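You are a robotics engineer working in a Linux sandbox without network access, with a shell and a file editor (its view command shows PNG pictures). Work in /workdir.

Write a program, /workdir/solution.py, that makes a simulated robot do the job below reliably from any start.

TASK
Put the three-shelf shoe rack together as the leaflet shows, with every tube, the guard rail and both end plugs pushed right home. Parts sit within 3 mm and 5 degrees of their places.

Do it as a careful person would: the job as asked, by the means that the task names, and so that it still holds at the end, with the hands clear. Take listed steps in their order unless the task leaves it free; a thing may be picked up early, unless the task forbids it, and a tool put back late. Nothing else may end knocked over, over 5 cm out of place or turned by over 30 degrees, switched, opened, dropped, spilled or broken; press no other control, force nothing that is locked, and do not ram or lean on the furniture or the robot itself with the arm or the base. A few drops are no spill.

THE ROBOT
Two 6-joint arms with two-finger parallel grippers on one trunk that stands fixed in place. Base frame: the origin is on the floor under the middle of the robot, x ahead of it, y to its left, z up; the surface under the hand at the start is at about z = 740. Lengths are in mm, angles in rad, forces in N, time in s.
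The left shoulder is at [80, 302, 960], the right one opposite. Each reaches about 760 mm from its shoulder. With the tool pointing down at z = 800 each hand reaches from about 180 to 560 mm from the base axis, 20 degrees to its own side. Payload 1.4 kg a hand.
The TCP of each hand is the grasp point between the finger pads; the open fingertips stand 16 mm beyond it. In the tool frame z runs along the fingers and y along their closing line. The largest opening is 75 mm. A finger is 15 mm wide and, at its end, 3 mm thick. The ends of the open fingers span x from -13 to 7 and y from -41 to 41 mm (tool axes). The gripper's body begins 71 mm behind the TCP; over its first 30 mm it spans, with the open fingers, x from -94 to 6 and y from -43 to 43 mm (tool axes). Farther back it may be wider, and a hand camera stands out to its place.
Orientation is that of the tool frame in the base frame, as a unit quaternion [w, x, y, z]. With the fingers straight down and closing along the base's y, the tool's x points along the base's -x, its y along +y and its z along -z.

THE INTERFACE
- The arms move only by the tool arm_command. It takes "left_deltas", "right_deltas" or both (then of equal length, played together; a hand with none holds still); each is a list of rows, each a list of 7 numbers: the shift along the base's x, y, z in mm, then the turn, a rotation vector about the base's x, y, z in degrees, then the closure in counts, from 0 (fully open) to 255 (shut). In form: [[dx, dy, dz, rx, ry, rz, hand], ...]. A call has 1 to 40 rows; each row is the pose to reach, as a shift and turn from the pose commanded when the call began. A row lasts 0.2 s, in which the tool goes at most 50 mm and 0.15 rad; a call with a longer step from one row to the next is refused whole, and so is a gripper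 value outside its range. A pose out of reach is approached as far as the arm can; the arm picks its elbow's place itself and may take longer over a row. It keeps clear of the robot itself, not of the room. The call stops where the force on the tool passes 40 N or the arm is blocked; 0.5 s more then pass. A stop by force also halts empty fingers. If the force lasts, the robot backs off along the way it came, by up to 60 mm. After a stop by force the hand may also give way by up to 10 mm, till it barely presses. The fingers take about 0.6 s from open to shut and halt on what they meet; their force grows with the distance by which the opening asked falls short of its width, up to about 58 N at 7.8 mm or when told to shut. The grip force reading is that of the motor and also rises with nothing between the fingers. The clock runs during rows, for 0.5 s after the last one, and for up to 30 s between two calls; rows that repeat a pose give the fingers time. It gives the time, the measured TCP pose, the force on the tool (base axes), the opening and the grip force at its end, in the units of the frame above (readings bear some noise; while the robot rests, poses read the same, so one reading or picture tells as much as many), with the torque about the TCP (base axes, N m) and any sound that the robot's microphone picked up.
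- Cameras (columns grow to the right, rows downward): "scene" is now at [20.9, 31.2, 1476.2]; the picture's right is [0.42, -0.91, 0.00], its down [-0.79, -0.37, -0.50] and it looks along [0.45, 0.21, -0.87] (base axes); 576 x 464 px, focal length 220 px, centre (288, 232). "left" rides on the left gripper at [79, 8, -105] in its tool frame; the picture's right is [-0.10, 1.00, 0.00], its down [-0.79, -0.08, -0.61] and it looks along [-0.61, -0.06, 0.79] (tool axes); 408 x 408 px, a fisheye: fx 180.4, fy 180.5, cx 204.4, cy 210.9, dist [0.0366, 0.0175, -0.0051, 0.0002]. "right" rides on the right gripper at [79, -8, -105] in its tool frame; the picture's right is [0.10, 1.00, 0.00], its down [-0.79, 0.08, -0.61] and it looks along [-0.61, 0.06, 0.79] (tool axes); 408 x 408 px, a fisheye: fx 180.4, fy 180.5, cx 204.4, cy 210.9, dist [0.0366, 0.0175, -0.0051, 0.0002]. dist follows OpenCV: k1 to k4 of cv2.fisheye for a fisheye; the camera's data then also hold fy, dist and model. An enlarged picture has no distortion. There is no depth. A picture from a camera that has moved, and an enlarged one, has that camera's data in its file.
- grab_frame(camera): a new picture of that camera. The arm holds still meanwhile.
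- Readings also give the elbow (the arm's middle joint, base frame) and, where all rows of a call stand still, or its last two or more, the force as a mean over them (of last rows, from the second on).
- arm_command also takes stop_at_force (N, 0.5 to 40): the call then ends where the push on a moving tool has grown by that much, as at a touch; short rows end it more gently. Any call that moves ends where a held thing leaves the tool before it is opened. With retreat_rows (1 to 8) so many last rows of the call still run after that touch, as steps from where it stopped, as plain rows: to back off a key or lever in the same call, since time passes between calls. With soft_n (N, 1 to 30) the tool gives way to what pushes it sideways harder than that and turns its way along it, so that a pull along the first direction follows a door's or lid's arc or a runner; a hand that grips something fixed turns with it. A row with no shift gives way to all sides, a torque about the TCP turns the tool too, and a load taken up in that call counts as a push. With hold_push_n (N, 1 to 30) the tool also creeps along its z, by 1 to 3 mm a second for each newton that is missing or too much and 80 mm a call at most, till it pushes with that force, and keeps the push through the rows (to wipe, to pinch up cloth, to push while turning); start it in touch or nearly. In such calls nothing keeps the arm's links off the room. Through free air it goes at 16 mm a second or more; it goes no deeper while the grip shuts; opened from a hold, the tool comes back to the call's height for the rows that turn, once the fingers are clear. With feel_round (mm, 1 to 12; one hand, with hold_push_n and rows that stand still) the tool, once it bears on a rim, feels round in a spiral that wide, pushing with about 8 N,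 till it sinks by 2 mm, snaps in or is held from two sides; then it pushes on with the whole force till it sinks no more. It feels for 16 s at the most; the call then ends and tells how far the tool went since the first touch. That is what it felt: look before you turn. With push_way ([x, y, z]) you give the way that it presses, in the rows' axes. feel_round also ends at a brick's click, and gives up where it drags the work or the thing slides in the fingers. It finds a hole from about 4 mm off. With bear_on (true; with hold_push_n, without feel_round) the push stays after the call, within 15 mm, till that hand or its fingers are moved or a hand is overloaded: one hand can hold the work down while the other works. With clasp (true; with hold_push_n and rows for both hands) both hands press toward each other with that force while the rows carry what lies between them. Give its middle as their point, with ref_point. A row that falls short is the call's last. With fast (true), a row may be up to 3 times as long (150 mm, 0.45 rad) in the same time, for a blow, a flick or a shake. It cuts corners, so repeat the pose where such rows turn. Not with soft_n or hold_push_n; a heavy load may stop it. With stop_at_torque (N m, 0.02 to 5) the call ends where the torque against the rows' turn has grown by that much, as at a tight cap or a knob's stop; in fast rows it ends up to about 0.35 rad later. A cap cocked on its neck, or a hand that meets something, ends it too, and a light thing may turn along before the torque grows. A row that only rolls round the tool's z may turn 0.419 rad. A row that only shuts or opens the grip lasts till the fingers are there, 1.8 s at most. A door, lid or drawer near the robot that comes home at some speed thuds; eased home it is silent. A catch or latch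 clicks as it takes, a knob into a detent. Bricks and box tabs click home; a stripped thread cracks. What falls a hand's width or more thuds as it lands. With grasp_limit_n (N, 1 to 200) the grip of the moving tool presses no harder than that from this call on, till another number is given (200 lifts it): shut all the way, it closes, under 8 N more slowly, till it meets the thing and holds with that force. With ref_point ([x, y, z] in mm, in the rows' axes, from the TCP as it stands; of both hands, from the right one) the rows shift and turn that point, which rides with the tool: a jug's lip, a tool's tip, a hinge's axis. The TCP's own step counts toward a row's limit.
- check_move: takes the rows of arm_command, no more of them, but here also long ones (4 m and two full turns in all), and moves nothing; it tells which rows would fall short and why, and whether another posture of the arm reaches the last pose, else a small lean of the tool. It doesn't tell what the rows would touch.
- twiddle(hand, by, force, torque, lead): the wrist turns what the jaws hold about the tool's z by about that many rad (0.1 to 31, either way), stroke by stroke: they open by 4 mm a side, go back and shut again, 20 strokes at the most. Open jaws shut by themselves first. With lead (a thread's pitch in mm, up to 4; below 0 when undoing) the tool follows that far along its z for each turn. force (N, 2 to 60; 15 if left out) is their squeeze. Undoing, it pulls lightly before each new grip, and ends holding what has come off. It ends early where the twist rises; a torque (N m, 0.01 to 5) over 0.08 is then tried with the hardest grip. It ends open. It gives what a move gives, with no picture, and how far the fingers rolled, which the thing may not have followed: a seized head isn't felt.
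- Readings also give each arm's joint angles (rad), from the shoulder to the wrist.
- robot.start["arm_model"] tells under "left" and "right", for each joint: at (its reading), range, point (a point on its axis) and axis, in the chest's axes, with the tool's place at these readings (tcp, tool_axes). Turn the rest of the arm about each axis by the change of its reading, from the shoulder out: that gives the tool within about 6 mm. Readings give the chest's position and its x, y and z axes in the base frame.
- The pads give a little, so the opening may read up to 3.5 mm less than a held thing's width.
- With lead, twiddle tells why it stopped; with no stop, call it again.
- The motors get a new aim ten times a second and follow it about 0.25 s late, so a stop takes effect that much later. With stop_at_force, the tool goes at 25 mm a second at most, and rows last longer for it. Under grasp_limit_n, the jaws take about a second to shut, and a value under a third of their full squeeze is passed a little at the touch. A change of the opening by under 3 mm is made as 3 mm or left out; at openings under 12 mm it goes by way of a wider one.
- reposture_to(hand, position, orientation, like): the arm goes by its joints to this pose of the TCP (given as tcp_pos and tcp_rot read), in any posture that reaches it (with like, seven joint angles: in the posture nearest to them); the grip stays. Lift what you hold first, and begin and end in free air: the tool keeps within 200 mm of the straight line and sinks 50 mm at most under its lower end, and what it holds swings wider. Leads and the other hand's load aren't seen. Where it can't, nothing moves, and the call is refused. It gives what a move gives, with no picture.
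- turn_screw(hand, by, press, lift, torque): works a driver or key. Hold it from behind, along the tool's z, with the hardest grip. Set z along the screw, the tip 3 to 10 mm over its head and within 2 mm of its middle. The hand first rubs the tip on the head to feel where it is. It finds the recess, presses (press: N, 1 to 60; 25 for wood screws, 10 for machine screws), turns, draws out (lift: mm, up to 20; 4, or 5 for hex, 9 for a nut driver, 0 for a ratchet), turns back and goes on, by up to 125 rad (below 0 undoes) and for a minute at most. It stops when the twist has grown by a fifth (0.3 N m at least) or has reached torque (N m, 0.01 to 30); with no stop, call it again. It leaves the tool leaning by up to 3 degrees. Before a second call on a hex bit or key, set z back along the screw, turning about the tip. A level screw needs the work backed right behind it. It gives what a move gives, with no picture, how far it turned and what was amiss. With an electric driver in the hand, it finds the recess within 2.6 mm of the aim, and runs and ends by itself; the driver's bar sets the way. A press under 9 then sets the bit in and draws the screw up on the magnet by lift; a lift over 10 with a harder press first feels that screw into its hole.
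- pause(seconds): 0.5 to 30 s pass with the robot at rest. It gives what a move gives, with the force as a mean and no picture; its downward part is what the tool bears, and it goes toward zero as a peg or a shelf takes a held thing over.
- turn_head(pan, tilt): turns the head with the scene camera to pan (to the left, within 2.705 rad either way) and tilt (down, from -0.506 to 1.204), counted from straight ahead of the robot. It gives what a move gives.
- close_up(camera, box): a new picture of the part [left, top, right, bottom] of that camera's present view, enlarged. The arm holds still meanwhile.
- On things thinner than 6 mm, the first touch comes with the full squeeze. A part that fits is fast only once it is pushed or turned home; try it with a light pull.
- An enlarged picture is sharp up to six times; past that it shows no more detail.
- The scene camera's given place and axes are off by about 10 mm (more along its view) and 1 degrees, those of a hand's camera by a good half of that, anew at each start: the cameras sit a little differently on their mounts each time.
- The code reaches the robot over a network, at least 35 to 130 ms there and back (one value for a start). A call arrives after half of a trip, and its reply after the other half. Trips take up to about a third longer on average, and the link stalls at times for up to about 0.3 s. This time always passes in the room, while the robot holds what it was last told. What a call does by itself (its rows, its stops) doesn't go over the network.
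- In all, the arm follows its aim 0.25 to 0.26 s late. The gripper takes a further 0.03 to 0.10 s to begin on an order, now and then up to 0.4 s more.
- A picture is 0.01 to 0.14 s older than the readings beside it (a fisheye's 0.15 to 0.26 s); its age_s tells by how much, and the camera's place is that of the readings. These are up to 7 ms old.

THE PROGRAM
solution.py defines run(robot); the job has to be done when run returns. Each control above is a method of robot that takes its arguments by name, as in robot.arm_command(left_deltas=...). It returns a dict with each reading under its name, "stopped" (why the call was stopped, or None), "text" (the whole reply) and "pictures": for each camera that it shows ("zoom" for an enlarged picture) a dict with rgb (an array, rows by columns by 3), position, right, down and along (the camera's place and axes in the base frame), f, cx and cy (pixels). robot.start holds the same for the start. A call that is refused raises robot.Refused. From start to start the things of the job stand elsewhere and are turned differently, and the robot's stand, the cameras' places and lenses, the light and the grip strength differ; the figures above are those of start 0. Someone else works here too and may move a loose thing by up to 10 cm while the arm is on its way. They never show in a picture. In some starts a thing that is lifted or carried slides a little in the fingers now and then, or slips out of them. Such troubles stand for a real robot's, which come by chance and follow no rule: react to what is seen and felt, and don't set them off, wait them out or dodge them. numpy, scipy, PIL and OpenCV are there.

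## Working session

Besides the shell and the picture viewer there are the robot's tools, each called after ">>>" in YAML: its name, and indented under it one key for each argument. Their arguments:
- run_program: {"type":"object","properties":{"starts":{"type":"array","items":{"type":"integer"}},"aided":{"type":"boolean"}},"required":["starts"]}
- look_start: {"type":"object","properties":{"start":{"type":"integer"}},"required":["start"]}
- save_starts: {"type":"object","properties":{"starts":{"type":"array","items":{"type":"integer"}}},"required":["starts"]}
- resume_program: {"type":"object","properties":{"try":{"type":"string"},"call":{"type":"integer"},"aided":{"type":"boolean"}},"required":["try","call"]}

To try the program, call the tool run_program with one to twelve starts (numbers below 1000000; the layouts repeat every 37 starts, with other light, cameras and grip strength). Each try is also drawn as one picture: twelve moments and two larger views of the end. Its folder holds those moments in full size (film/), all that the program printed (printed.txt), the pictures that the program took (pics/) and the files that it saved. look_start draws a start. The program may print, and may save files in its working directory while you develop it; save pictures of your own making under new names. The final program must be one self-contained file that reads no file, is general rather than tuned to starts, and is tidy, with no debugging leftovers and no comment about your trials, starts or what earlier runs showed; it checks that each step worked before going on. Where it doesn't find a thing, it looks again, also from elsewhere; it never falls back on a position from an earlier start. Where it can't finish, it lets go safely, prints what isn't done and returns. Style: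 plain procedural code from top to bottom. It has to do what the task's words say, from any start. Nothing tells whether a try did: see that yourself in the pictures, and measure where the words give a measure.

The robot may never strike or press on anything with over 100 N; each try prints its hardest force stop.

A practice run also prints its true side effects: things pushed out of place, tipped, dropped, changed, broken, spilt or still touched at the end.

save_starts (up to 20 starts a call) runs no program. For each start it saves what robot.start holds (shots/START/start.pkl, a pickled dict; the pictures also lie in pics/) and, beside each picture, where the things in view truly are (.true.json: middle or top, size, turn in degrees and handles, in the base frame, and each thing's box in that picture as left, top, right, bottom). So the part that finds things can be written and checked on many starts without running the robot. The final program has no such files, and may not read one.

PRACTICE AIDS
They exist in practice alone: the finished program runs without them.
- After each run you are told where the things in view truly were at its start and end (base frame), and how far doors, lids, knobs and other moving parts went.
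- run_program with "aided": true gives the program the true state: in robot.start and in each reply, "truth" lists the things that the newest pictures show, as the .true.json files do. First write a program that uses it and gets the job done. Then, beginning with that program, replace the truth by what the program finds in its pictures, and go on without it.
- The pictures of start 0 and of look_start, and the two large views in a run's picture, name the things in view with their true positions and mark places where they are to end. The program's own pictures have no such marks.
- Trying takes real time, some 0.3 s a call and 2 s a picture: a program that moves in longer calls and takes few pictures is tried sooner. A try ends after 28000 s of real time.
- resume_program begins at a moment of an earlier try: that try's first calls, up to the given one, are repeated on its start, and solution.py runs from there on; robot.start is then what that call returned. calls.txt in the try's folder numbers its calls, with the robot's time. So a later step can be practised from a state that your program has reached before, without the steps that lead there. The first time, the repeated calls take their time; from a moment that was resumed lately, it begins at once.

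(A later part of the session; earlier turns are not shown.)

```bash
cd /workdir; cat src/see.py src/shelves.py
```

```text
# ---------------------------------------------------------------- cameras

def camera_pose(picture):
    axes = np.c_[picture['right'], picture['down'], picture['along']]
    return rigid(Rotation.from_matrix(axes).as_matrix(), picture['position'])


def eye(name):
    """Camera-from-table transform, as well as it is known now."""
    return inv(S['scene'] if name == 'scene' else camera_of(name))


def pixels(picture, v):
    """Where points in the camera's frame show in a picture."""
    v = np.asarray(v, float)
    if picture.get('model') == 'fisheye':
        r = np.hypot(v[..., 0], v[..., 1]) + 1e-9
        angle = np.arctan2(r, v[..., 2])
        scale = angle * np.polyval([*picture['dist'][::-1], 1], np.minimum(angle, 1.6) ** 2) / r
    else:
        scale = 1 / np.maximum(v[..., 2], 1e-3)
    return np.stack([picture['f'] * scale * v[..., 0] + picture['cx'],
                     picture.get('fy', picture['f']) * scale * v[..., 1] + picture['cy']], -1)


def rays(picture, u):
    x = (u[..., 0] - picture['cx']) / picture['f']
    y = (u[..., 1] - picture['cy']) / picture.get('fy', picture['f'])
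    r = np.hypot(x, y) + 1e-9
    if picture.get('model') == 'fisheye':
        t = np.linspace(0, 1.6, 400)
        angle = np.interp(r, t * np.polyval([*picture['dist'][::-1], 1], t ** 2), t)
    else:
        angle = np.arctan(r)
    return np.stack([x / r * np.sin(angle), y / r * np.sin(angle), np.cos(angle)], -1)


def on_plane(picture, T, u):
    """Where pixels meet the xy plane of T (camera-from-plane), in T's coordinates."""
    X = inv(T)
    d = rays(picture, u) @ X[:3, :3].T
    t = -X[2, 3] / np.where(np.abs(d[..., 2]) < 1e-9, 1e-9, d[..., 2])
    return X[:3, 3] + d * np.where(t > 0, t, 1e6)[..., None]


def sample(picture, v):
    """Colours at a 2-D array of points in the camera's frame, and which are in view."""
    u = np.clip(pixels(picture, v) - 0.5, -1e4, 1e4).astype(np.float32)
    height, width = picture['rgb'].shape[:2]
    inside = (u[..., 0] > 1) & (u[..., 0] < width - 2) & (u[..., 1] > 1) & (u[..., 1] < height - 2)
    colours = cv2.remap(picture['rgb'].astype(np.float32), u[..., 0], u[..., 1], cv2.INTER_CUBIC,
                        borderMode=cv2.BORDER_REPLICATE)
    return colours.clip(0, 255), inside


def grid(x0, x1, y0, y1, spacing, z=0.0):
    x, y = np.meshgrid(np.arange(x0, x1 + 1e-6, spacing), np.arange(y0, y1 + 1e-6, spacing))
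    return np.stack([x, y, np.full_like(x, z)], -1)


def whole_view(name):
    picture = call('grab_frame', camera=name)['pictures'][name]
    picture['from'] = eye(name) if 'scene' in S else None
    return picture


def close_view(name, points, margin=8.0):
    """Enlarged picture round some points of the table frame, or None if they are out of view."""
    lens = S['lenses'][name]
    size = np.array(lens['rgb'].shape[1::-1])
    v = put(eye(name), np.reshape(points, (-1, 3)))
    v = v[v[:, 2] > 0.42 * np.linalg.norm(v, axis=1)]
    u = pixels(lens, v)
    u = u[(u > 0).all(1) & (u < size).all(1)]
    if not len(u):
        return None
    pad = margin * lens['f'] / (v[:, 2] if name == 'scene' else np.linalg.norm(v, axis=1)).min()
    middle, half = (u.min(0) + u.max(0)) / 2, np.maximum(np.ptp(u, axis=0) / 2 + pad, 14)
    border = 0 if name == 'scene' else 7
    low, high = np.maximum(middle - half, border), np.minimum(middle + half, size - border)
    picture = call('close_up', camera=name, box=[int(round(b)) for b in (*low, *high)])['pictures']['zoom']
    picture['eye'], picture['from'] = name, eye(name)
    return picture


def peak(score):
    """Sub-pixel place of the best score, and that score; -1 if it lies on the border."""
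    j, i = np.unravel_index(np.argmax(score), score.shape)
    if not (0 < j < score.shape[0] - 1 and 0 < i < score.shape[1] - 1):
        return np.array([i, j], float), -1.0
    w = score[j - 1:j + 2, i - 1:i + 2].astype(float)
    slope = np.array([w[1, 2] - w[1, 0], w[2, 1] - w[0, 1]]) / 2
    mixed = (w[2, 2] + w[0, 0] - w[0, 2] - w[2, 0]) / 4
    bend = np.array([[w[1, 2] + w[1, 0] - 2 * w[1, 1], mixed], [mixed, w[2, 1] + w[0, 1] - 2 * w[1, 1]]])
    return np.array([i, j]) + np.clip(-np.linalg.solve(bend - 1e-9 * np.eye(2), slope), -1, 1), score[j, i]


def ring_scores(picture, T, centre, reach, radius, wall, spacing, outer=0.6):
    """How well a rim round a dark bore fits at every place near `centre` in the xy plane of T."""
    k = int(round(reach / spacing))
    n = k + int((radius + wall) / spacing) + 2
    colours, inside = sample(picture, put(T, grid(-n, n, -n, n, 1) * spacing + centre))
    light = np.log(colours.max(2) + 15)

    def at(r, angle):
        M = np.float32([[1, 0, n - k + r * np.cos(angle) / spacing], [0, 1, n - k + r * np.sin(angle) / spacing]])
        return cv2.warpAffine(light, M, (2 * k + 1, 2 * k + 1), flags=cv2.INTER_LINEAR | cv2.WARP_INVERSE_MAP)
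    score = 0
    for angle in np.arange(24) * np.pi / 12:
        rim = at(radius, angle)
        score = score + np.tanh((rim - at(radius - wall, angle)) / 0.25)
        score = score + outer * np.tanh((rim - at(radius + wall, angle)) / 0.25)
    return score / 24 / (1 + outer) * inside[n - k:n + k + 1, n - k:n + k + 1]


def find_ring(picture, T, centre, reach, radius=6.8, wall=1.9, outer=0.6):
    centre = np.array(centre, float)
    for reach, spacing in ((reach, 0.5), (1.5, 0.25)):
        u, score = peak(ring_scores(picture, T, centre, reach, radius, wall, spacing, outer))
        centre[:2] += (u - round(reach / spacing)) * spacing
        if score < 0:
            break
    return centre, score


# ---------------------------------------------------------------- prints

def learn_print(pictures, T, half_x, half_y, spacing=0.6):
    """Flat copy of a printed face (table-from-face T), from pictures that show it."""
    total, weight = 0, 1e-6
    for picture in pictures:
        colours, inside = sample(picture, put(eye(picture['eye']) @ T, grid(-half_x, half_x, -half_y, half_y, spacing)))
        share = np.minimum(cv2.distanceTransform(inside.astype(np.uint8), cv2.DIST_L2, 3), 40)[..., None]
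        total, weight = total + colours * share, weight + share
    return dict(rgb=(total / weight).astype(np.float32), half=np.array([half_x, half_y]), spacing=spacing)


def detail(image, size):
    image = np.sqrt(image.astype(np.float32).clip(0))
    return cv2.GaussianBlur(image, (0, 0), 0.8) - cv2.GaussianBlur(image, (0, 0), size)


def match_print(picture, T, copy, reach, half=11, shrink=1):
    """Points of a print (camera-from-face T) and the pixels where they are truly seen."""
    height, width = np.array(picture['rgb'].shape[:2]) // shrink
    image = cv2.resize(picture['rgb'][:height * shrink, :width * shrink], (width, height), interpolation=cv2.INTER_AREA)
    fine = (grid(0, 2 * width - 1, 0, 2 * height - 1, 1)[..., :2] + 0.5) * shrink / 2
    place = on_plane(picture, T, fine)[..., :2]
    inside = (np.abs(place) < copy['half']).all(2)
    nothing = np.zeros((0, 3)), np.zeros((0, 2))
    if inside.sum() < 2000:
        return nothing
    place = ((place + copy['half']) / copy['spacing']).clip(-1e4, 1e4).astype(np.float32)
    footprint = np.median(np.minimum(*[np.linalg.norm(np.gradient(place, axis=a), axis=2)[inside] for a in (0, 1)]))
    source = cv2.GaussianBlur(copy['rgb'], (0, 0), max(0.3, 0.5 * footprint))
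    model = cv2.remap(source, place[..., 0], place[..., 1], cv2.INTER_LINEAR, borderMode=cv2.BORDER_REPLICATE)
    model = detail(cv2.resize(model, (width, height), interpolation=cv2.INTER_AREA), 0.6 * half)
    image = cv2.copyMakeBorder(detail(image, 0.6 * half), reach, reach, reach, reach, cv2.BORDER_CONSTANT)
    usable = cv2.erode(inside[::2, ::2].astype(np.uint8), np.ones((2 * half + 1,) * 2, np.uint8), borderValue=0)
    stride = max(2 * half // 3, int(np.sqrt(usable.sum() / 120)))
    expected, seen = [], []
    for j, i in np.argwhere(usable[::stride, ::stride]) * stride:
        patch = model[j - half:j + half + 1, i - half:i + half + 1]
        weak, strong = np.linalg.eigvalsh(np.cov(np.diff(patch, axis=1)[1:].ravel(), np.diff(patch, axis=0)[:, 1:].ravel()))
        if weak < max(0.004, 0.06 * strong):
            continue
        window = image[j - half:j + half + 1 + 2 * reach, i - half:i + half + 1 + 2 * reach]
        u, score = peak(cv2.matchTemplate(window, patch, cv2.TM_CCOEFF_NORMED))
        if score > 0.62:
            expected.append([i, j])
            seen.append(u - reach + [i, j])
    if not seen:
        return nothing
    return on_plane(picture, T, (np.array(expected) + 0.5) * shrink), (np.array(seen) + 0.5) * shrink


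def agreeing(picture, T, points, seen, within):
    """The matches that are displaced alike, so that stray ones are left out."""
    if len(points) < 4:
        return points[:0], seen[:0]
    moved = seen - pixels(picture, put(T, points))
    apart = np.linalg.norm(seen[:, None] - seen, axis=2)
    alike = np.linalg.norm(moved[:, None] - moved, axis=2) < within + 0.07 * apart
    keep = alike[alike.sum(1).argmax()]
    return points[keep], seen[keep]


def fit(misses, prior, tolerance):
    """Small pose change that brings the misses (pixels) to zero, its information, and the misses left."""
    weight = np.linalg.cholesky(np.linalg.inv(prior)).T
    x = np.zeros(6)
    scales = np.array([0.1, 0.1, 0.1, 3e-4, 3e-4, 3e-4])
    for wide in (8, 4, 2, 1, 1, 1):
        r = misses(x)
        J = np.array([misses(x + d) - r for d in np.diag(scales)]).T / scales
        w = 1 / (tolerance ** 2 + (r / wide) ** 2)
        information = J.T @ (J * w[:, None])
        x = x - np.linalg.solve(information + weight.T @ weight, J.T @ (w * r) + weight.T @ weight @ x)
    return x, information, misses(x)


def spread(mm, degrees):
    return np.diag(np.r_[np.broadcast_to(mm, 3), np.radians(np.broadcast_to(degrees, 3))] ** 2)


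def face_points(T, copy):
    return put(T, grid(-copy['half'][0], copy['half'][0], -copy['half'][1], copy['half'][1], 15).reshape(-1, 3))


def track_print(pictures, T, copy, prior, rough=False):
    """Pose of a printed face near T, and the number of patches that bear it out."""
    count = 0
    for reach, shrink, tolerance in ((14, 3, 2.0), (6, 2, 1.0), (3, 1, 0.35))[0 if rough else 1:]:
        found = []
        for picture in pictures:
            C = eye(picture['eye'])
            points, seen = match_print(picture, C @ T, copy, reach, 11 if shrink == 1 else 8, shrink)
            found.append((picture, C, *agreeing(picture, C @ T, points, seen, 2.5 * shrink)))
        if sum(len(f[2]) for f in found) < 6:
            count = 0
            continue
        x, _, left = fit(lambda x: np.concatenate([(pixels(p, put(C @ T @ nudge(x), points)) - seen).ravel()
                                                   for p, C, points, seen in found]), prior, tolerance)
        T = T @ nudge(x)
        count = int((np.linalg.norm(left.reshape(-1, 2), axis=1) < 2 * tolerance).sum())
    return T, count


def learn_point(hand, picture, point, seen):
    """Teach the arm that its camera shows a known point of the table frame where it had placed `seen`."""
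    C, pixel = picture['from'], pixels(picture, put(picture['from'], seen))
    x, information, _ = fit(lambda x: pixels(picture, put(inv(nudge(x)) @ C, point)) - pixel, spread(30, 0.01), 0.25 * picture['f'] / put(C, point)[2])
    learn_arm(hand, inv(C) @ nudge(x), np.linalg.inv(information + np.linalg.inv(spread(100, 30))))
    picture['from'] = eye(hand)


def locate_hand(hand, faces, rough=False):
    """Find the hand's camera against shelf prints at known places and teach that to the arm."""
    copy, C = S['print'], eye(hand)
    H = camera_slopes(hand)
    prior = 4 * H @ S[hand]['cov'] @ H.T + spread(1.0, 0.15)
    start = C

    def improve(pairs, reach, shrink, tolerance):
        found = []
        for picture, T in pairs:
            points, seen = match_print(picture, C @ T, copy, reach, 11 if reach < 5 else 8, shrink)
            points, seen = agreeing(picture, C @ T, points, seen, 2.5 * shrink)
            found.append((picture, put(T, points), seen))
        if sum(len(f[1]) for f in found) < 8:
            return C, None, 0
        x, information, left = fit(lambda x: np.concatenate([(pixels(p, put(inv(nudge(x)) @ start, points)) - seen).ravel()
                                                             for p, points, seen in found]), prior, tolerance)
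        good = int((np.linalg.norm(left.reshape(-1, 2), axis=1) < 2 * tolerance).sum())
        return inv(nudge(x)) @ start, information, good

    if rough:
        picture = whole_view(hand)
        for reach, tolerance in ((24, 2.0), (6, 0.7)):
            C, _, good = improve([(picture, T) for T in faces], reach, 1, tolerance)
    pairs = []
    for T in faces:
        points = face_points(T, copy)
        v = put(C, points)
        points = points[v[:, 2] > 0.58 * np.linalg.norm(v, axis=1)]
        if len(points) > 40 and len(pairs) < 2:
            pairs.append((close_view(hand, points, 0), T))
    pairs = [pair for pair in pairs if pair[0] is not None]
    C, _, good = improve(pairs, 7, 2, 1.0)
    C, information, good = improve(pairs, 3, 1, 0.35)
    note('locate', hand, len(pairs), good, twist(start @ inv(C)) * [1, 1, 1, 57.3, 57.3, 57.3])  # DEV
    if good < 15:
        return False
    learn_arm(hand, inv(C), np.linalg.inv(information * 12 / good + np.linalg.inv(spread(30, 5))) + spread(0.1, 0.015))
    return True


# ---------------------------------------------------------------- the shelves
# A shelf's frame lies in the plane of its socket rims, with x along its length.

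RIM_Z = 778.0
HALF_LENGTH, HALF_WIDTH = 211.4, 114.1
SOCKETS = np.array([[a * HALF_LENGTH, b * HALF_WIDTH, 0.0] for a in (-1, 1) for b in (-1, 1)])
PRINT_FACE = shift(z=-5.1)
PRINT_HALF = (180.0, 95.0)


def table_map(picture, z, spacing):
    """The table as seen from above at height z; rows run along y, columns along x."""
    points = grid(60, 1000, -450, 1050, spacing, z)
    return sample(picture, put(eye('scene'), points))[0], points


def clear_shelf_guess(picture):
    """Rough pose of the shelf whose blue print shows best as a whole."""
    colours, points = table_map(picture, RIM_Z - 5, 3.0)
    r, g, b = np.moveaxis(colours + 5, 2, 0)
    printed = ((b > 1.45 * r) | (r > 1.9 * g) | (g > 2.2 * b)) & (colours.max(2) > 50)
    printed = cv2.morphologyEx(printed.astype(np.uint8), cv2.MORPH_CLOSE, np.ones((9, 9), np.uint8))
    guesses = []
    for outline in cv2.findContours(printed, cv2.RETR_EXTERNAL, cv2.CHAIN_APPROX_SIMPLE)[0]:
        (i, j), sides, angle = cv2.minAreaRect(outline)
        yaw = np.radians(angle + 90 * (sides[1] > sides[0]))
        miss = np.abs(3.0 * np.sort(sides) - [206, 370]).sum()
        guesses.append((miss, flat(*(points[0, 0, :2] + 3.0 * np.array([i, j])), RIM_Z, (yaw + np.pi / 2) % np.pi - np.pi / 2)))
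    return [T for miss, T in sorted(guesses, key=lambda guess: guess[0]) if miss < 70]


def shelf_by_sockets(T):
    """Exact pose of a shelf from its four socket rims, and the pictures used."""
    C, found, pictures = eye('scene'), [], []
    for end in (SOCKETS[:2], SOCKETS[2:]):
        picture = close_view('scene', put(T, np.r_[end, end * [-0.1, 1, 1]]), 25)
        pictures.append(picture)
        for socket in end:
            centre, score = find_ring(picture, C @ T, socket, 24)
            if score < 0.68:
                return None, pictures
            found.append((picture, socket, pixels(picture, put(C @ T, centre))))
    x, _, left = fit(lambda x: np.concatenate([pixels(p, put(C @ T @ nudge(x), socket)) - seen for p, socket, seen in found]),
                     spread(30, 3), 0.3)
    return (T @ nudge(x) if np.abs(left).max() < 1.0 else None), pictures


def search_print(picture, z, near=None, reach=160.0):
    """Rough poses of flat shelves at rim height z, best first, from a scene picture."""
    spacing = 4.0
    colours, points = table_map(picture, z - 5, spacing / 2)
    image = detail(cv2.resize(colours, None, fx=0.5, fy=0.5, interpolation=cv2.INTER_AREA), 8)
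    copy = S['print']
    small = cv2.GaussianBlur(copy['rgb'], (0, 0), 3)
    found = []
    for yaw in np.radians(np.arange(0, 360, 5)):
        if near is not None and np.cos(yaw - yaw_of(near)) < 0.6:
            continue
        local = put(inv(flat(0, 0, 0, yaw)), grid(-204, 204, -204, 204, spacing))[..., :2]
        mask = (np.abs(local) < copy['half'] - 4).all(2).astype(np.float32)
        u = ((local + copy['half']) / copy['spacing']).astype(np.float32)
        model = detail(cv2.remap(small, u[..., 0], u[..., 1], cv2.INTER_LINEAR, borderMode=cv2.BORDER_REFLECT), 8) * mask[..., None]
        energy = cv2.matchTemplate((image ** 2).sum(2), mask, cv2.TM_CCORR).clip(0)
        size = (model ** 2).sum()
        score = cv2.matchTemplate(image, model, cv2.TM_CCORR) / np.sqrt(size * (energy + 0.1 * size))
        for _ in range(3):
            j, i = np.unravel_index(score.argmax(), score.shape)
            centre = points[0, 0, :2] + 205 + spacing * np.array([i, j])
            if near is None or np.linalg.norm(centre - near[:2, 3]) < reach:
                found.append((score[j, i], flat(*centre, z, yaw)))
            score[max(j - 40, 0):j + 40, max(i - 40, 0):i + 40] = -1
    best = []
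    for score, T in sorted(found, key=lambda f: -f[0]):
        if score > 0.3 and all(np.linalg.norm(T[:2, 3] - B[:2, 3]) > 200 for B in best):
            note('search', round(score, 2), T[:2, 3], np.degrees(yaw_of(T)))  # DEV
            best.append(T)
    return best


def see_shelf(T, prior, rough=False):
    """Pose of a shelf near T from the scene camera, or None."""
    picture = close_view('scene', face_points(T @ PRINT_FACE, S['print']), 20 if rough else 5)
    if picture is None:
        return None
    face, count = track_print([picture], T @ PRINT_FACE, S['print'], prior, rough)
    note('see_shelf', count, twist(face @ inv(PRINT_FACE)) * [1, 1, 1, 57.3, 57.3, 57.3])  # DEV
    return face @ inv(PRINT_FACE) if count >= 14 else None


def levelled(T):
    return flat(*T[:2, 3], T[2, 3], yaw_of(T))


def survey_shelves():
    """Learn the print from a shelf in clear view, find all three, and level the table frame on them."""
    picture = whole_view('scene')
    for guess in clear_shelf_guess(picture):
        first, pictures = shelf_by_sockets(guess)
        if first is not None:
            break
    else:
        return None
    S['print'] = learn_print(pictures, first @ PRINT_FACE, *PRINT_HALF)
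    shelves = [see_shelf(T, spread(25, 3), True) for T in search_print(picture, first[2, 3])[:3]]
    if len(shelves) < 3 or any(T is None for T in shelves):
        return None
    corners = np.vstack([put(T, SOCKETS * 0.7) for T in shelves])
    normal = np.linalg.svd(corners - corners.mean(0))[2][2]
    level = about(S['scene'][:3, 3], np.cross(normal * np.sign(normal[2]), UP))
    level = shift(z=RIM_Z - put(level, corners)[:, 2].mean()) @ level
    S['scene'] = level @ S['scene']
    note('level', put(level, corners)[:, 2] - RIM_Z)  # DEV
    return sorted((see_shelf_on(levelled(level @ T), RIM_Z) for T in shelves), key=lambda T: T[1, 3])


def see_shelf_on(T, z, rough=False):
    """Pose of a shelf that is known to lie level with its rims at height z."""
    return see_shelf(flat(*T[:2, 3], z, yaw_of(T)), spread([20, 20, 0.01], [0.001, 0.001, 4]), rough)
```

```bash
cd /workdir; cat src/parts.py src/dev.py
```

```text
# ---------------------------------------------------------------- rods
# Tubes, sleeves, the rail and the plugs are seen by their outlines. An outline
# mark is (picture, point of the part, pixel where it shows, normal of the edge in
# mm per pixel). A belief is a part's pose and its covariance, in the part's axes.

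def edge_strength(colours, along):
    """Colour gradients of a sampled strip, across (columns) and along it, after smoothing along it."""
    smooth = cv2.GaussianBlur(np.sqrt(colours + 8), (0, 0), sigmaX=0.7, sigmaY=along)
    return np.gradient(smooth, axis=1), np.gradient(smooth, axis=0)


def rod_sides(picture, T, A, B, radius, reach, tilt=None, slack=0.05):
    """Marks on both sides of a rod whose axis runs from A to B in the frame T (camera-from-part), and a score."""
    A, B, eye_at = np.array(A, float), np.array(B, float), inv(T)[:3, 3]
    side = unit(np.cross(B - A, A - eye_at))
    spacing = max(0.6 * np.linalg.norm((A + B) / 2 - eye_at) / picture['f'], reach / 70)
    k, w = int(reach / spacing), radius / spacing
    m = int((reach if tilt is None else tilt) / spacing) + 1
    n = k + m + int(w) + 4
    colours, inside = sample(picture, put(T, np.linspace(A, B, 96)[:, None] + np.arange(-n, n + 1)[:, None] * spacing * side))
    rows = np.flatnonzero(inside[:, n])
    if len(rows) < 30:
        return [], 0.0
    across, along = (np.linalg.norm(g, axis=2)[rows] for g in edge_strength(colours, 0.8))
    along *= spacing / (np.linalg.norm(B - A) / 95)
    strength = (np.log1p(across / 0.05) * across ** 2 / (across ** 2 + 6 * along ** 2 + 1e-6) * inside[rows]).astype(np.float32)
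    size = strength.shape[::-1]
    profile = np.array([cv2.warpAffine(strength, np.float32([[1, 2 * s / size[1], -s], [0, 1, 0]]), size,
                                       flags=cv2.INTER_LINEAR | cv2.WARP_INVERSE_MAP).mean(0) for s in range(-m - 2, m + 3)])
    ridge = (profile - cv2.GaussianBlur(profile, (0, 0), sigmaX=4, sigmaY=0.1) * 0.5).clip(0)
    loose = max(1, int(round(slack * w)))
    best = cv2.dilate(ridge, np.ones((3, 2 * loose + 1), np.uint8))
    columns = np.arange(n - k, n + k + 1)
    pair = np.sqrt(best[2:-2, columns - int(round(w))] * best[2:-2, columns + int(round(w))])
    j, i = np.unravel_index(pair.argmax(), pair.shape)
    ends = A + (B - A) * rows[[0, -1], None] / 95
    marks = []
    for sign in (-1, 1):
        column = columns[i] + sign * int(round(w))
        u = peak(np.pad(profile[j:j + 5, column - loose - 1:column + loose + 2], 1, 'edge') - 1e-3 * np.pad(np.zeros((5, 2 * loose + 3)), 1, constant_values=1))[0]
        offset, slope = u[0] + column - loose - 2 - n, u[1] + j - m - 3
        seen = pixels(picture, put(T, ends + np.outer(offset + slope * np.array([-1, 1]), side) * spacing))
        normal = unit((seen[1] - seen[0])[::-1] * [1, -1])
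        size = (pixels(picture, put(T, ends + side)) - pixels(picture, put(T, ends))) @ normal
        marks += [(picture, end + sign * radius * side, pixel, normal / s) for end, pixel, s in zip(ends, seen, size)]
    return marks, pair[j, i]


def rod_end(picture, T, end, outward, radius, reach, width=0.75):
    """Mark on the outline of a rod's flat end, and a score."""
    end, outward, eye_at = np.array(end, float), unit(outward), inv(T)[:3, 3]
    view = unit(end - eye_at)
    side = unit(np.cross(outward, view))
    bulge = np.cross(outward, side) * np.copysign(1, view @ outward)
    spacing = 0.6 * np.linalg.norm(end - eye_at) / picture['f'] / np.linalg.norm(np.cross(outward, view))
    angles = np.arcsin(np.linspace(-width, width, 15))
    arc = end + radius * (np.outer(np.sin(angles), side) + np.outer(np.cos(angles), bulge))
    k = int(reach / spacing) + 1
    colours, inside = sample(picture, put(T, arc[:, None] + np.arange(-k, k + 1)[:, None] * spacing * outward))
    profile = (np.log1p(np.linalg.norm(edge_strength(colours, 0.5)[0], axis=2) / 0.05) * inside).mean(0)
    u, score = peak(np.outer([0.5, 1, 0.5], profile))
    seen = pixels(picture, put(T, arc[7] + np.outer([u[0] - k, u[0] - k + 1], outward) * spacing))
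    return [(picture, arc[7], seen[0], unit(seen[1] - seen[0]) * put(T, end)[2] / picture['f'] * abs(put(T, view + eye_at)[2]))], score


def take_marks(belief, marks, tolerance=0.3):
    """Work marks into a belief, unless they are at odds with it."""
    T, prior = belief['T'], belief['cov']
    x, information, left = fit(lambda x: np.array([(pixels(picture, put(picture['from'] @ T @ nudge(x), point)) - seen) @ normal
                                                   for picture, point, seen, normal in marks]), prior, tolerance)
    surprise = x @ np.linalg.solve(prior, x) + left @ left / tolerance ** 2
    DEV['marks'].append((DEV['n'], [(m[0].get('n'), m[2]) for m in marks]))  # DEV
    DEV['last'] = f'{surprise:.0f}'  # DEV
    if surprise > 20:
        return False
    belief.update(T=T @ nudge(x), cov=np.linalg.inv(information + np.linalg.inv(prior)))
    return True


def point_doubt(belief, point):
    """Covariance of a point of the part, in the part's axes."""
    J = np.c_[np.eye(3), np.cross(np.eye(3), point).T]
    return J @ belief['cov'] @ J.T


def unhidden(picture, points, skip):
    """Which points of the table frame are hidden neither by things nor by the left arm."""
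    towards = inv(picture['from'])[:3, 3] - points
    length = np.minimum(np.linalg.norm(towards, axis=1, keepdims=True) - 25, 400)
    along = points[:, None] + (towards / np.linalg.norm(towards, axis=1, keepdims=True) * length)[:, None] * np.linspace(0.04, 1, 60)[:, None]
    free = distances(along.reshape(-1, 3))[[name not in skip and name != 'board' for name in S['boxes']]].min(0) > 1
    if picture['eye'] != 'left':
        centres, radii = balls('left', S['left']['q'], S['left']['gap'], None)
        free &= (np.linalg.norm(along.reshape(-1, 1, 3) - centres, axis=2) > radii).all(1)
    return free.reshape(len(points), -1).all(1)


def see_sides(belief, picture, A, B, radius, skip=(), least=0.7):
    points = np.linspace(A, B, 16)
    points = points[unhidden(picture, put(belief['T'], points), skip)] if picture else points[:0]
    if len(points) < 5:
        return False
    T, A, B = picture['from'] @ belief['T'], points[0], points[-1]
    side = unit(np.cross(B - A, A - inv(T)[:3, 3]))
    reach = 1.5 + 3 * np.sqrt(max(side @ point_doubt(belief, p) @ side for p in (A, B)))
    lever = np.cross((B - A) / 2, side)
    marks, score = rod_sides(picture, T, A, B, radius, reach, 0.7 + 3 * np.sqrt(lever @ belief['cov'][3:, 3:] @ lever))
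    DEV['last'] = '-'  # DEV
    used = score > least and take_marks(belief, marks)
    DEV['sees'].append(f"{picture['eye']} sides {score:.1f} s{DEV['last']}{'' if used else ' NO'}")  # DEV
    return used


def see_end(belief, picture, end, outward, radius, skip=(), least=1.0):
    if not picture or not unhidden(picture, put(belief['T'], [end + 5 * np.asarray(outward)]), skip)[0]:
        return False
    T = picture['from'] @ belief['T']
    view = unit(end - inv(T)[:3, 3])
    normal = (outward - view * (view @ outward)) / (1 - (view @ outward) ** 2)
    marks, score = rod_end(picture, T, end, outward, radius, 1.5 + 3 * np.sqrt(normal @ point_doubt(belief, end) @ normal))
    DEV['last'] = '-'  # DEV
    used = score > least and take_marks(belief, marks)
    DEV['sees'].append(f"{picture['eye']} end {score:.1f} s{DEV['last']}{'' if used else ' NO'}")  # DEV
    return used


def see_mouth(belief, picture, centre, kind, skip=()):
    """Work a round opening that faces up the part's z into a belief."""
    if not picture or not unhidden(picture, put(belief['T'], [centre + 3 * UP]), skip)[0]:
        return False
    radius, wall, outer, least = kind
    T = picture['from'] @ belief['T']
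    view = unit(centre - inv(T)[:3, 3])
    onto = (np.eye(3) - np.outer(view, UP) / view[2])[:2]
    reach = 2 + 3 * np.sqrt(np.linalg.eigvalsh(onto @ point_doubt(belief, centre) @ onto.T).max())
    seen, score = find_ring(picture, T, centre, min(reach, 40), radius, wall, outer)
    marks = [(picture, np.array(centre, float), pixels(picture, put(T, seen)), normal * put(T, seen)[2] / picture['f']) for normal in np.eye(2)]
    DEV['last'] = '-'  # DEV
    used = score > least and take_marks(belief, marks)
    DEV['sees'].append(f"{picture['eye']} mouth {score:.2f} s{DEV['last']}{'' if used else ' NO'}")  # DEV
    return used


def carried(cov, X):
    """A pose covariance in the axes of one frame, as it is in the frame X (given in the first)."""
    R, p = inv(X)[:3, :3], inv(X)[:3, 3]
    A = np.block([[R, np.cross(p, R.T).T], [np.zeros((3, 3)), R]])
    return A @ cov @ A.T


def held_belief(hand, mm, degrees):
    """Belief about the held part, which may have shifted and turned in the fingers by so much (tool axes)."""
    return dict(T=held_at(hand), cov=carried(spread(mm, degrees), S[hand]['held']['pose']))


def add_arm_doubt(belief, hand):
    """Widen a belief that rests on a hand's camera by how well that camera's place is known."""
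    H = camera_slopes(hand)
    belief['cov'] = belief['cov'] + carried(3 * H @ S[hand]['cov'] @ H.T, eye(hand) @ belief['T'])


def sight_mouth(hand, picture, point, kind):
    """Let the arm learn from an opening whose place is known."""
    seen, score = find_ring(picture, picture['from'], point, 7, *kind[:3]) if picture else (point, 0)
    DEV['sees'].append(f"sight {score:.2f} {seen - point}")  # DEV
    if score > kind[3]:
        learn_point(hand, picture, point, seen)
    return score > kind[3]


def openings(picture, z, radius, wall, outer, least):
    """Dark round openings that lie level at height z, as (place, score), best first."""
    height, width = picture['rgb'].shape[:2]
    plane = picture['from'] @ shift(z=z)
    corners = on_plane(picture, plane, np.array([[0, 0], [width, 0], [0, height], [width, height]], float))
    centre, reach = (corners.min(0) + corners.max(0)) / 2, min(np.ptp(corners, axis=0).max() / 2, 300)
    scores = ring_scores(picture, plane, centre, reach, radius, wall, 0.8, outer)
    best = np.argwhere((scores == cv2.dilate(scores, np.ones((11, 11), np.uint8))) & (scores > least))
    found = [(centre + [*(u[::-1] - len(scores) // 2) * 0.8, z], scores[tuple(u)]) for u in best]
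    return sorted(found, key=lambda f: -f[1])


def blueness(picture, P):
    """Share of some points of the table frame that show the blue of the cloth."""
    colours, inside = sample(picture, put(picture['from'], np.reshape(P, (1, -1, 3))))
    return np.mean(inside & (colours[..., 2] + 4 > 1.45 * (colours[..., 0] + 4)))


def distinct(found, apart):
    """The best of every cluster of (place, score, ...), best first."""
    kept = []
    for one in sorted(found, key=lambda f: -f[1]):
        if all(np.linalg.norm(one[0] - other[0]) > apart for other in kept):
            kept.append(one)
    return kept


# ---------------------------------------------------------------- the loose parts
# A tube's frame lies at its top. A panel's lies in the middle of its upper edge
# and the rail's in the middle of its bar, with x along them. All have z up.

BOARD_Z = 751.0
TUBE_LENGTH, TUBE_RADIUS = 165.0, 5.0
PANEL_HEIGHT, SLEEVE_RADIUS = 122.0, 8.0
RAIL_HEIGHT = 77.0
# Round openings: radius and width of the rim, weight of its outer edge, least score.
SOCKET_MOUTH, TUBE_MOUTH, SLEEVE_MOUTH = (6.8, 1.9, 0.25, 0.6), (5.4, 2.4, 0, 0.7), (7.0, 2.2, 0.15, 0.5)


def tube_score(picture, top, opening):
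    """How well a dark opening, a shaft below it and that shaft's plain colour make a standing tube."""
    T = picture['from'] @ shift(*top)
    neck = rod_sides(picture, T, [0, 0, -8], [0, 0, -30], TUBE_RADIUS, 1.5, 0.6)[1]
    shaft = rod_sides(picture, T, [0, 0, -8], [0, 0, -135], TUBE_RADIUS, 4, 3.5)[1]
    colours = sample(picture, put(T, np.linspace([0, 0, -10], [0, 0, -130], 60)[None]))[0]
    busy = np.linalg.norm(np.diff(np.sqrt(colours[0] + 8), axis=0), axis=1).mean()
    return opening + 0.25 * min(neck, shaft, 1.4) - 0.5 * busy - blueness(picture, top + grid(-2, 2, -2, 2, 2))


def find_tubes(pictures, count):
    found = [(top, tube_score(picture, top, score)) for picture in pictures
             for top, score in openings(picture, BOARD_Z + TUBE_LENGTH, *TUBE_MOUTH)[:30]]
    found = distinct(found, 25)
    note('tubes', np.array([f[1] for f in found[:count + 2]]))  # DEV
    return [shift(*top) for top, score in found[:count] if score > 1.03]


def find_panels(pictures, count):
    mouths = distinct([(p, score, picture) for picture in pictures
                       for p, score in openings(picture, BOARD_Z + PANEL_HEIGHT, *SLEEVE_MOUTH)
                       if blueness(picture, p + grid(-4, 4, -4, 4, 2)) > 0.8], 12)
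    found = []
    for (near, _, _), (far, _, _) in itertools.permutations(mouths[:14], 2):
        if abs(np.linalg.norm(far - near) - 2 * HALF_WIDTH) < 7 and far[1] > near[1]:
            edge = np.linspace(near, far, 60)[4:-4]
            score = max(blueness(p, edge) * rod_sides(p, p['from'], edge[0], edge[-1], 1.5, 1.5, 1.0)[1] for p in pictures)
            found.append(((near + far) / 2, score, np.arctan2(*(far - near)[1::-1])))
    note('panels', np.array([f[1] for f in distinct(found, 10)[:count + 2]]))  # DEV
    return [flat(*middle, yaw) for middle, score, yaw in distinct(found, 10)[:count] if score > 1.0]


def find_bar(pictures, x_range, y):
    """Rough pose of the rail's bar where it passes y; its place along itself is not found here."""
    found = []
    for picture in pictures:
        for x in np.arange(*x_range, 20):
            T = flat(x, y, BOARD_Z + RAIL_HEIGHT, np.pi / 2)
            marks, score = rod_sides(picture, picture['from'] @ T, [-150, 0, 0], [150, 0, 0], TUBE_RADIUS, 12, 12)
            if marks and marks[1][1][0] - marks[0][1][0] > 150:
                belief = dict(T=T, cov=spread([0.01, 20, 0.01], [0.01, 0.01, 5]))
                take_marks(belief, marks)
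                T = belief['T']
                found.append((score * (1 - blueness(picture, put(T, grid(-100, 100, -3, 3, 3)))) ** 2, T))
    score, T = max(found, key=lambda f: f[0], default=(0, None))
    note('bar', score, twist(T))  # DEV
    return T if score > 1.0 else None

# ---------------------------------------------------------------- DEV
import pickle, time, traceback, copy as _copy
np.set_printoptions(precision=2, suppress=True, linewidth=200)
DEV = dict(n=0, log=[], t=0.0, trace=[], truth={}, sees=[], marks=[], last='')
PLAIN = ('t', '_tcp_pos', '_tcp_rot', '_contact_force', '_torque', '_finger_gap', '_grip_force', '_joint angles', '_elbow', 'chest position', 'chest axes', 'head pan, tilt', 'truth')
def note(*a):
    DEV['trace'].append(f"[{DEV['n']} {DEV['t']:.0f}s] " + ' '.join(f'{v:.2f}' if isinstance(v, (float, np.floating)) else str(v) for v in a))
def record(name, arguments, reply):
    DEV['n'] += 1; DEV['t'] = reply.get('t', DEV['t']); DEV['reply'] = reply
    e = dict(n=DEV['n'], name=name, args={k: v for k, v in arguments.items() if 'deltas' not in k})
    if reply.get('pictures'):
        p = list(reply['pictures'].values())[0]
        e['pic'] = {k: v for k, v in p.items() if k != 'rgb'}; e['pic']['eye'] = arguments.get('camera')
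        try: e['C'] = eye(arguments['camera']); e['tool'] = {h: where(h) for h in ('left', 'right')}
        except Exception: pass
    if reply.get('truth'):
        e['truth'] = reply['truth']; DEV['truth'] = reply['truth']
    if 'left_tcp_pos' in reply:
        e['rows'] = {k: v[-1] for k, v in arguments.items() if 'deltas' in k}; e['cmd0'] = {h: S[h]['command'] for h in ('left', 'right') if h in S}
        e['r'] = {k: v for k, v in reply.items() if k not in ('pictures', 'text', 'truth')}
        ex = [l for l in reply['text'].split('\n') if l.split(':')[0].replace('left', '').replace('right', '') not in PLAIN and 'joints allow' not in l and 'mean force' not in l and 'stops so far' not in l]
        if ex or reply['stopped']: note('  !', name, reply['stopped'], ex)
    DEV['log'].append(e)
def state(tag, h='left'):
    r = DEV['reply']
    note(tag, h, where(h)[:3, 3], 'lag', chain(h, S[h]['q'])[0][:3, 3] - S[h]['command'][:3, 3], 'F', np.array(r.get(h + '_mean force', S[h]['force'])), 'T', r.get(h + '_torque'), 'gap', S[h]['gap'], 'pitch', np.degrees(np.arcsin(-where(h)[2, 2])))
def truth(name, near=None):
    T = DEV['truth']; T = T['things'] if isinstance(T, dict) else T
    T = [t for t in T if name in t['name']]
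    if near is not None: T = sorted(T, key=lambda t: np.linalg.norm(np.subtract(t['centre'][:len(near)], near)))[:1]
    return T
def tr(name, near):
    for t in truth(name, near): note('   TRUE', t['name'], t['centre'], 'yaw', t['yaw'], 'tilt', t['tilt'], t['foot_top_z'])
def dump(tag='state'):
    pickle.dump(({k: v for k, v in S.items() if k != 'robot'}, DEV['n']), open(tag + '.pkl', 'wb'))
def restore(robot, path):
    s, n = pickle.load(open(path, 'rb')); S.update(s); S['robot'] = robot; DEV['n'] = n
    for h in ('left', 'right'): S[h]['lengths'] = arm_lengths(S[h])
    if 'pictures' not in robot.start or 'arm_model' not in robot.start or len(robot.start['pictures']) < 3:
        robot.start['pictures'] = S['lenses']
def finish():
    open('trace.txt', 'w').write('\n'.join(DEV['trace']) + '\n'); pickle.dump(DEV['log'], open('log.pkl', 'wb'))
    try: dump('end')
    except Exception: pass
def run(robot):
    DEV['truth'] = robot.start.get('truth') or {}
    try: main(robot)
    except Exception:
        note(traceback.format_exc()); print(traceback.format_exc()[-600:])
    finally: finish()
def true_frame():
    """table-from-true, from the three shelves"""
    A = np.array([T[:2, 3] for T in S['rack'] + S['loose']]); B = np.array([truth('shelf', a)[0]['centre'][:2] for a in A])
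    a, b = (A - A.mean(0)) @ [1, 1j], (B - B.mean(0)) @ [1, 1j]
    R = turn([0, 0, np.angle((a * b.conj()).sum())])
    S['true'] = rigid(R, np.r_[A.mean(0), 0] - R @ np.r_[B.mean(0), 0])
    note('true frame', twist(S['true']), put(S['true'], np.c_[B, B[:, 0] * 0])[:, :2] - A)
def true_at(name, near):
    near = put(inv(S['true']), np.r_[near, 0][:3])[:len(near)]
    t = (truth(name, near) + [dict(name='none', centre=[0, 0, 0], yaw=0, tilt=0, foot_top_z=0)])[0]
    return put(S['true'], t['centre']), t
def trt(name, near):
    p, t = true_at(name, near); note('   TRUE', t['name'], p, 'yaw', t['yaw'] + np.degrees(yaw_of(S['true'])), 'tilt', t['tilt'], t['foot_top_z'])
def knobs():
    return eval(open('/workdir/tmp/knobs.txt').read())
def told(tag, belief, T, *points):
    points = points or [np.zeros(3)]
    note(tag, '|'.join(DEV['sees']), 'turn', np.degrees(twist(inv(T) @ belief['T'])[3:]), *[f"moved {put(belief['T'], p) - put(T, p)} sd {np.sqrt(np.diag(point_doubt(belief, p))).round(1)}" for p in points])
    DEV['sees'] = []
    if DEV['log']: DEV['log'][-1].setdefault('told', []).append((tag, belief['T'], T))
def check(tag):
    park('left'); whole_view('scene')
    if DEV['truth'] and 'true' in S:
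        for T in S['rack']: note('shelf', T[:3, 3] - 19 * UP, np.degrees(yaw_of(T))); trt('shelf', T[:3, 3] - 19 * UP)
        for level, k in S['posts'][-4:]: note('post', level, k, true_at('tube', socket(level, k) + 64 * UP)[0] - socket(level, k) - 64 * UP)
        for level, end in S['walls'][-2:]: trt('panel', put(S['rack'][level], [end * HALF_LENGTH, 0, 61]))
    dump(tag); note('CHECK', tag, 'at call', DEV['n'])
```

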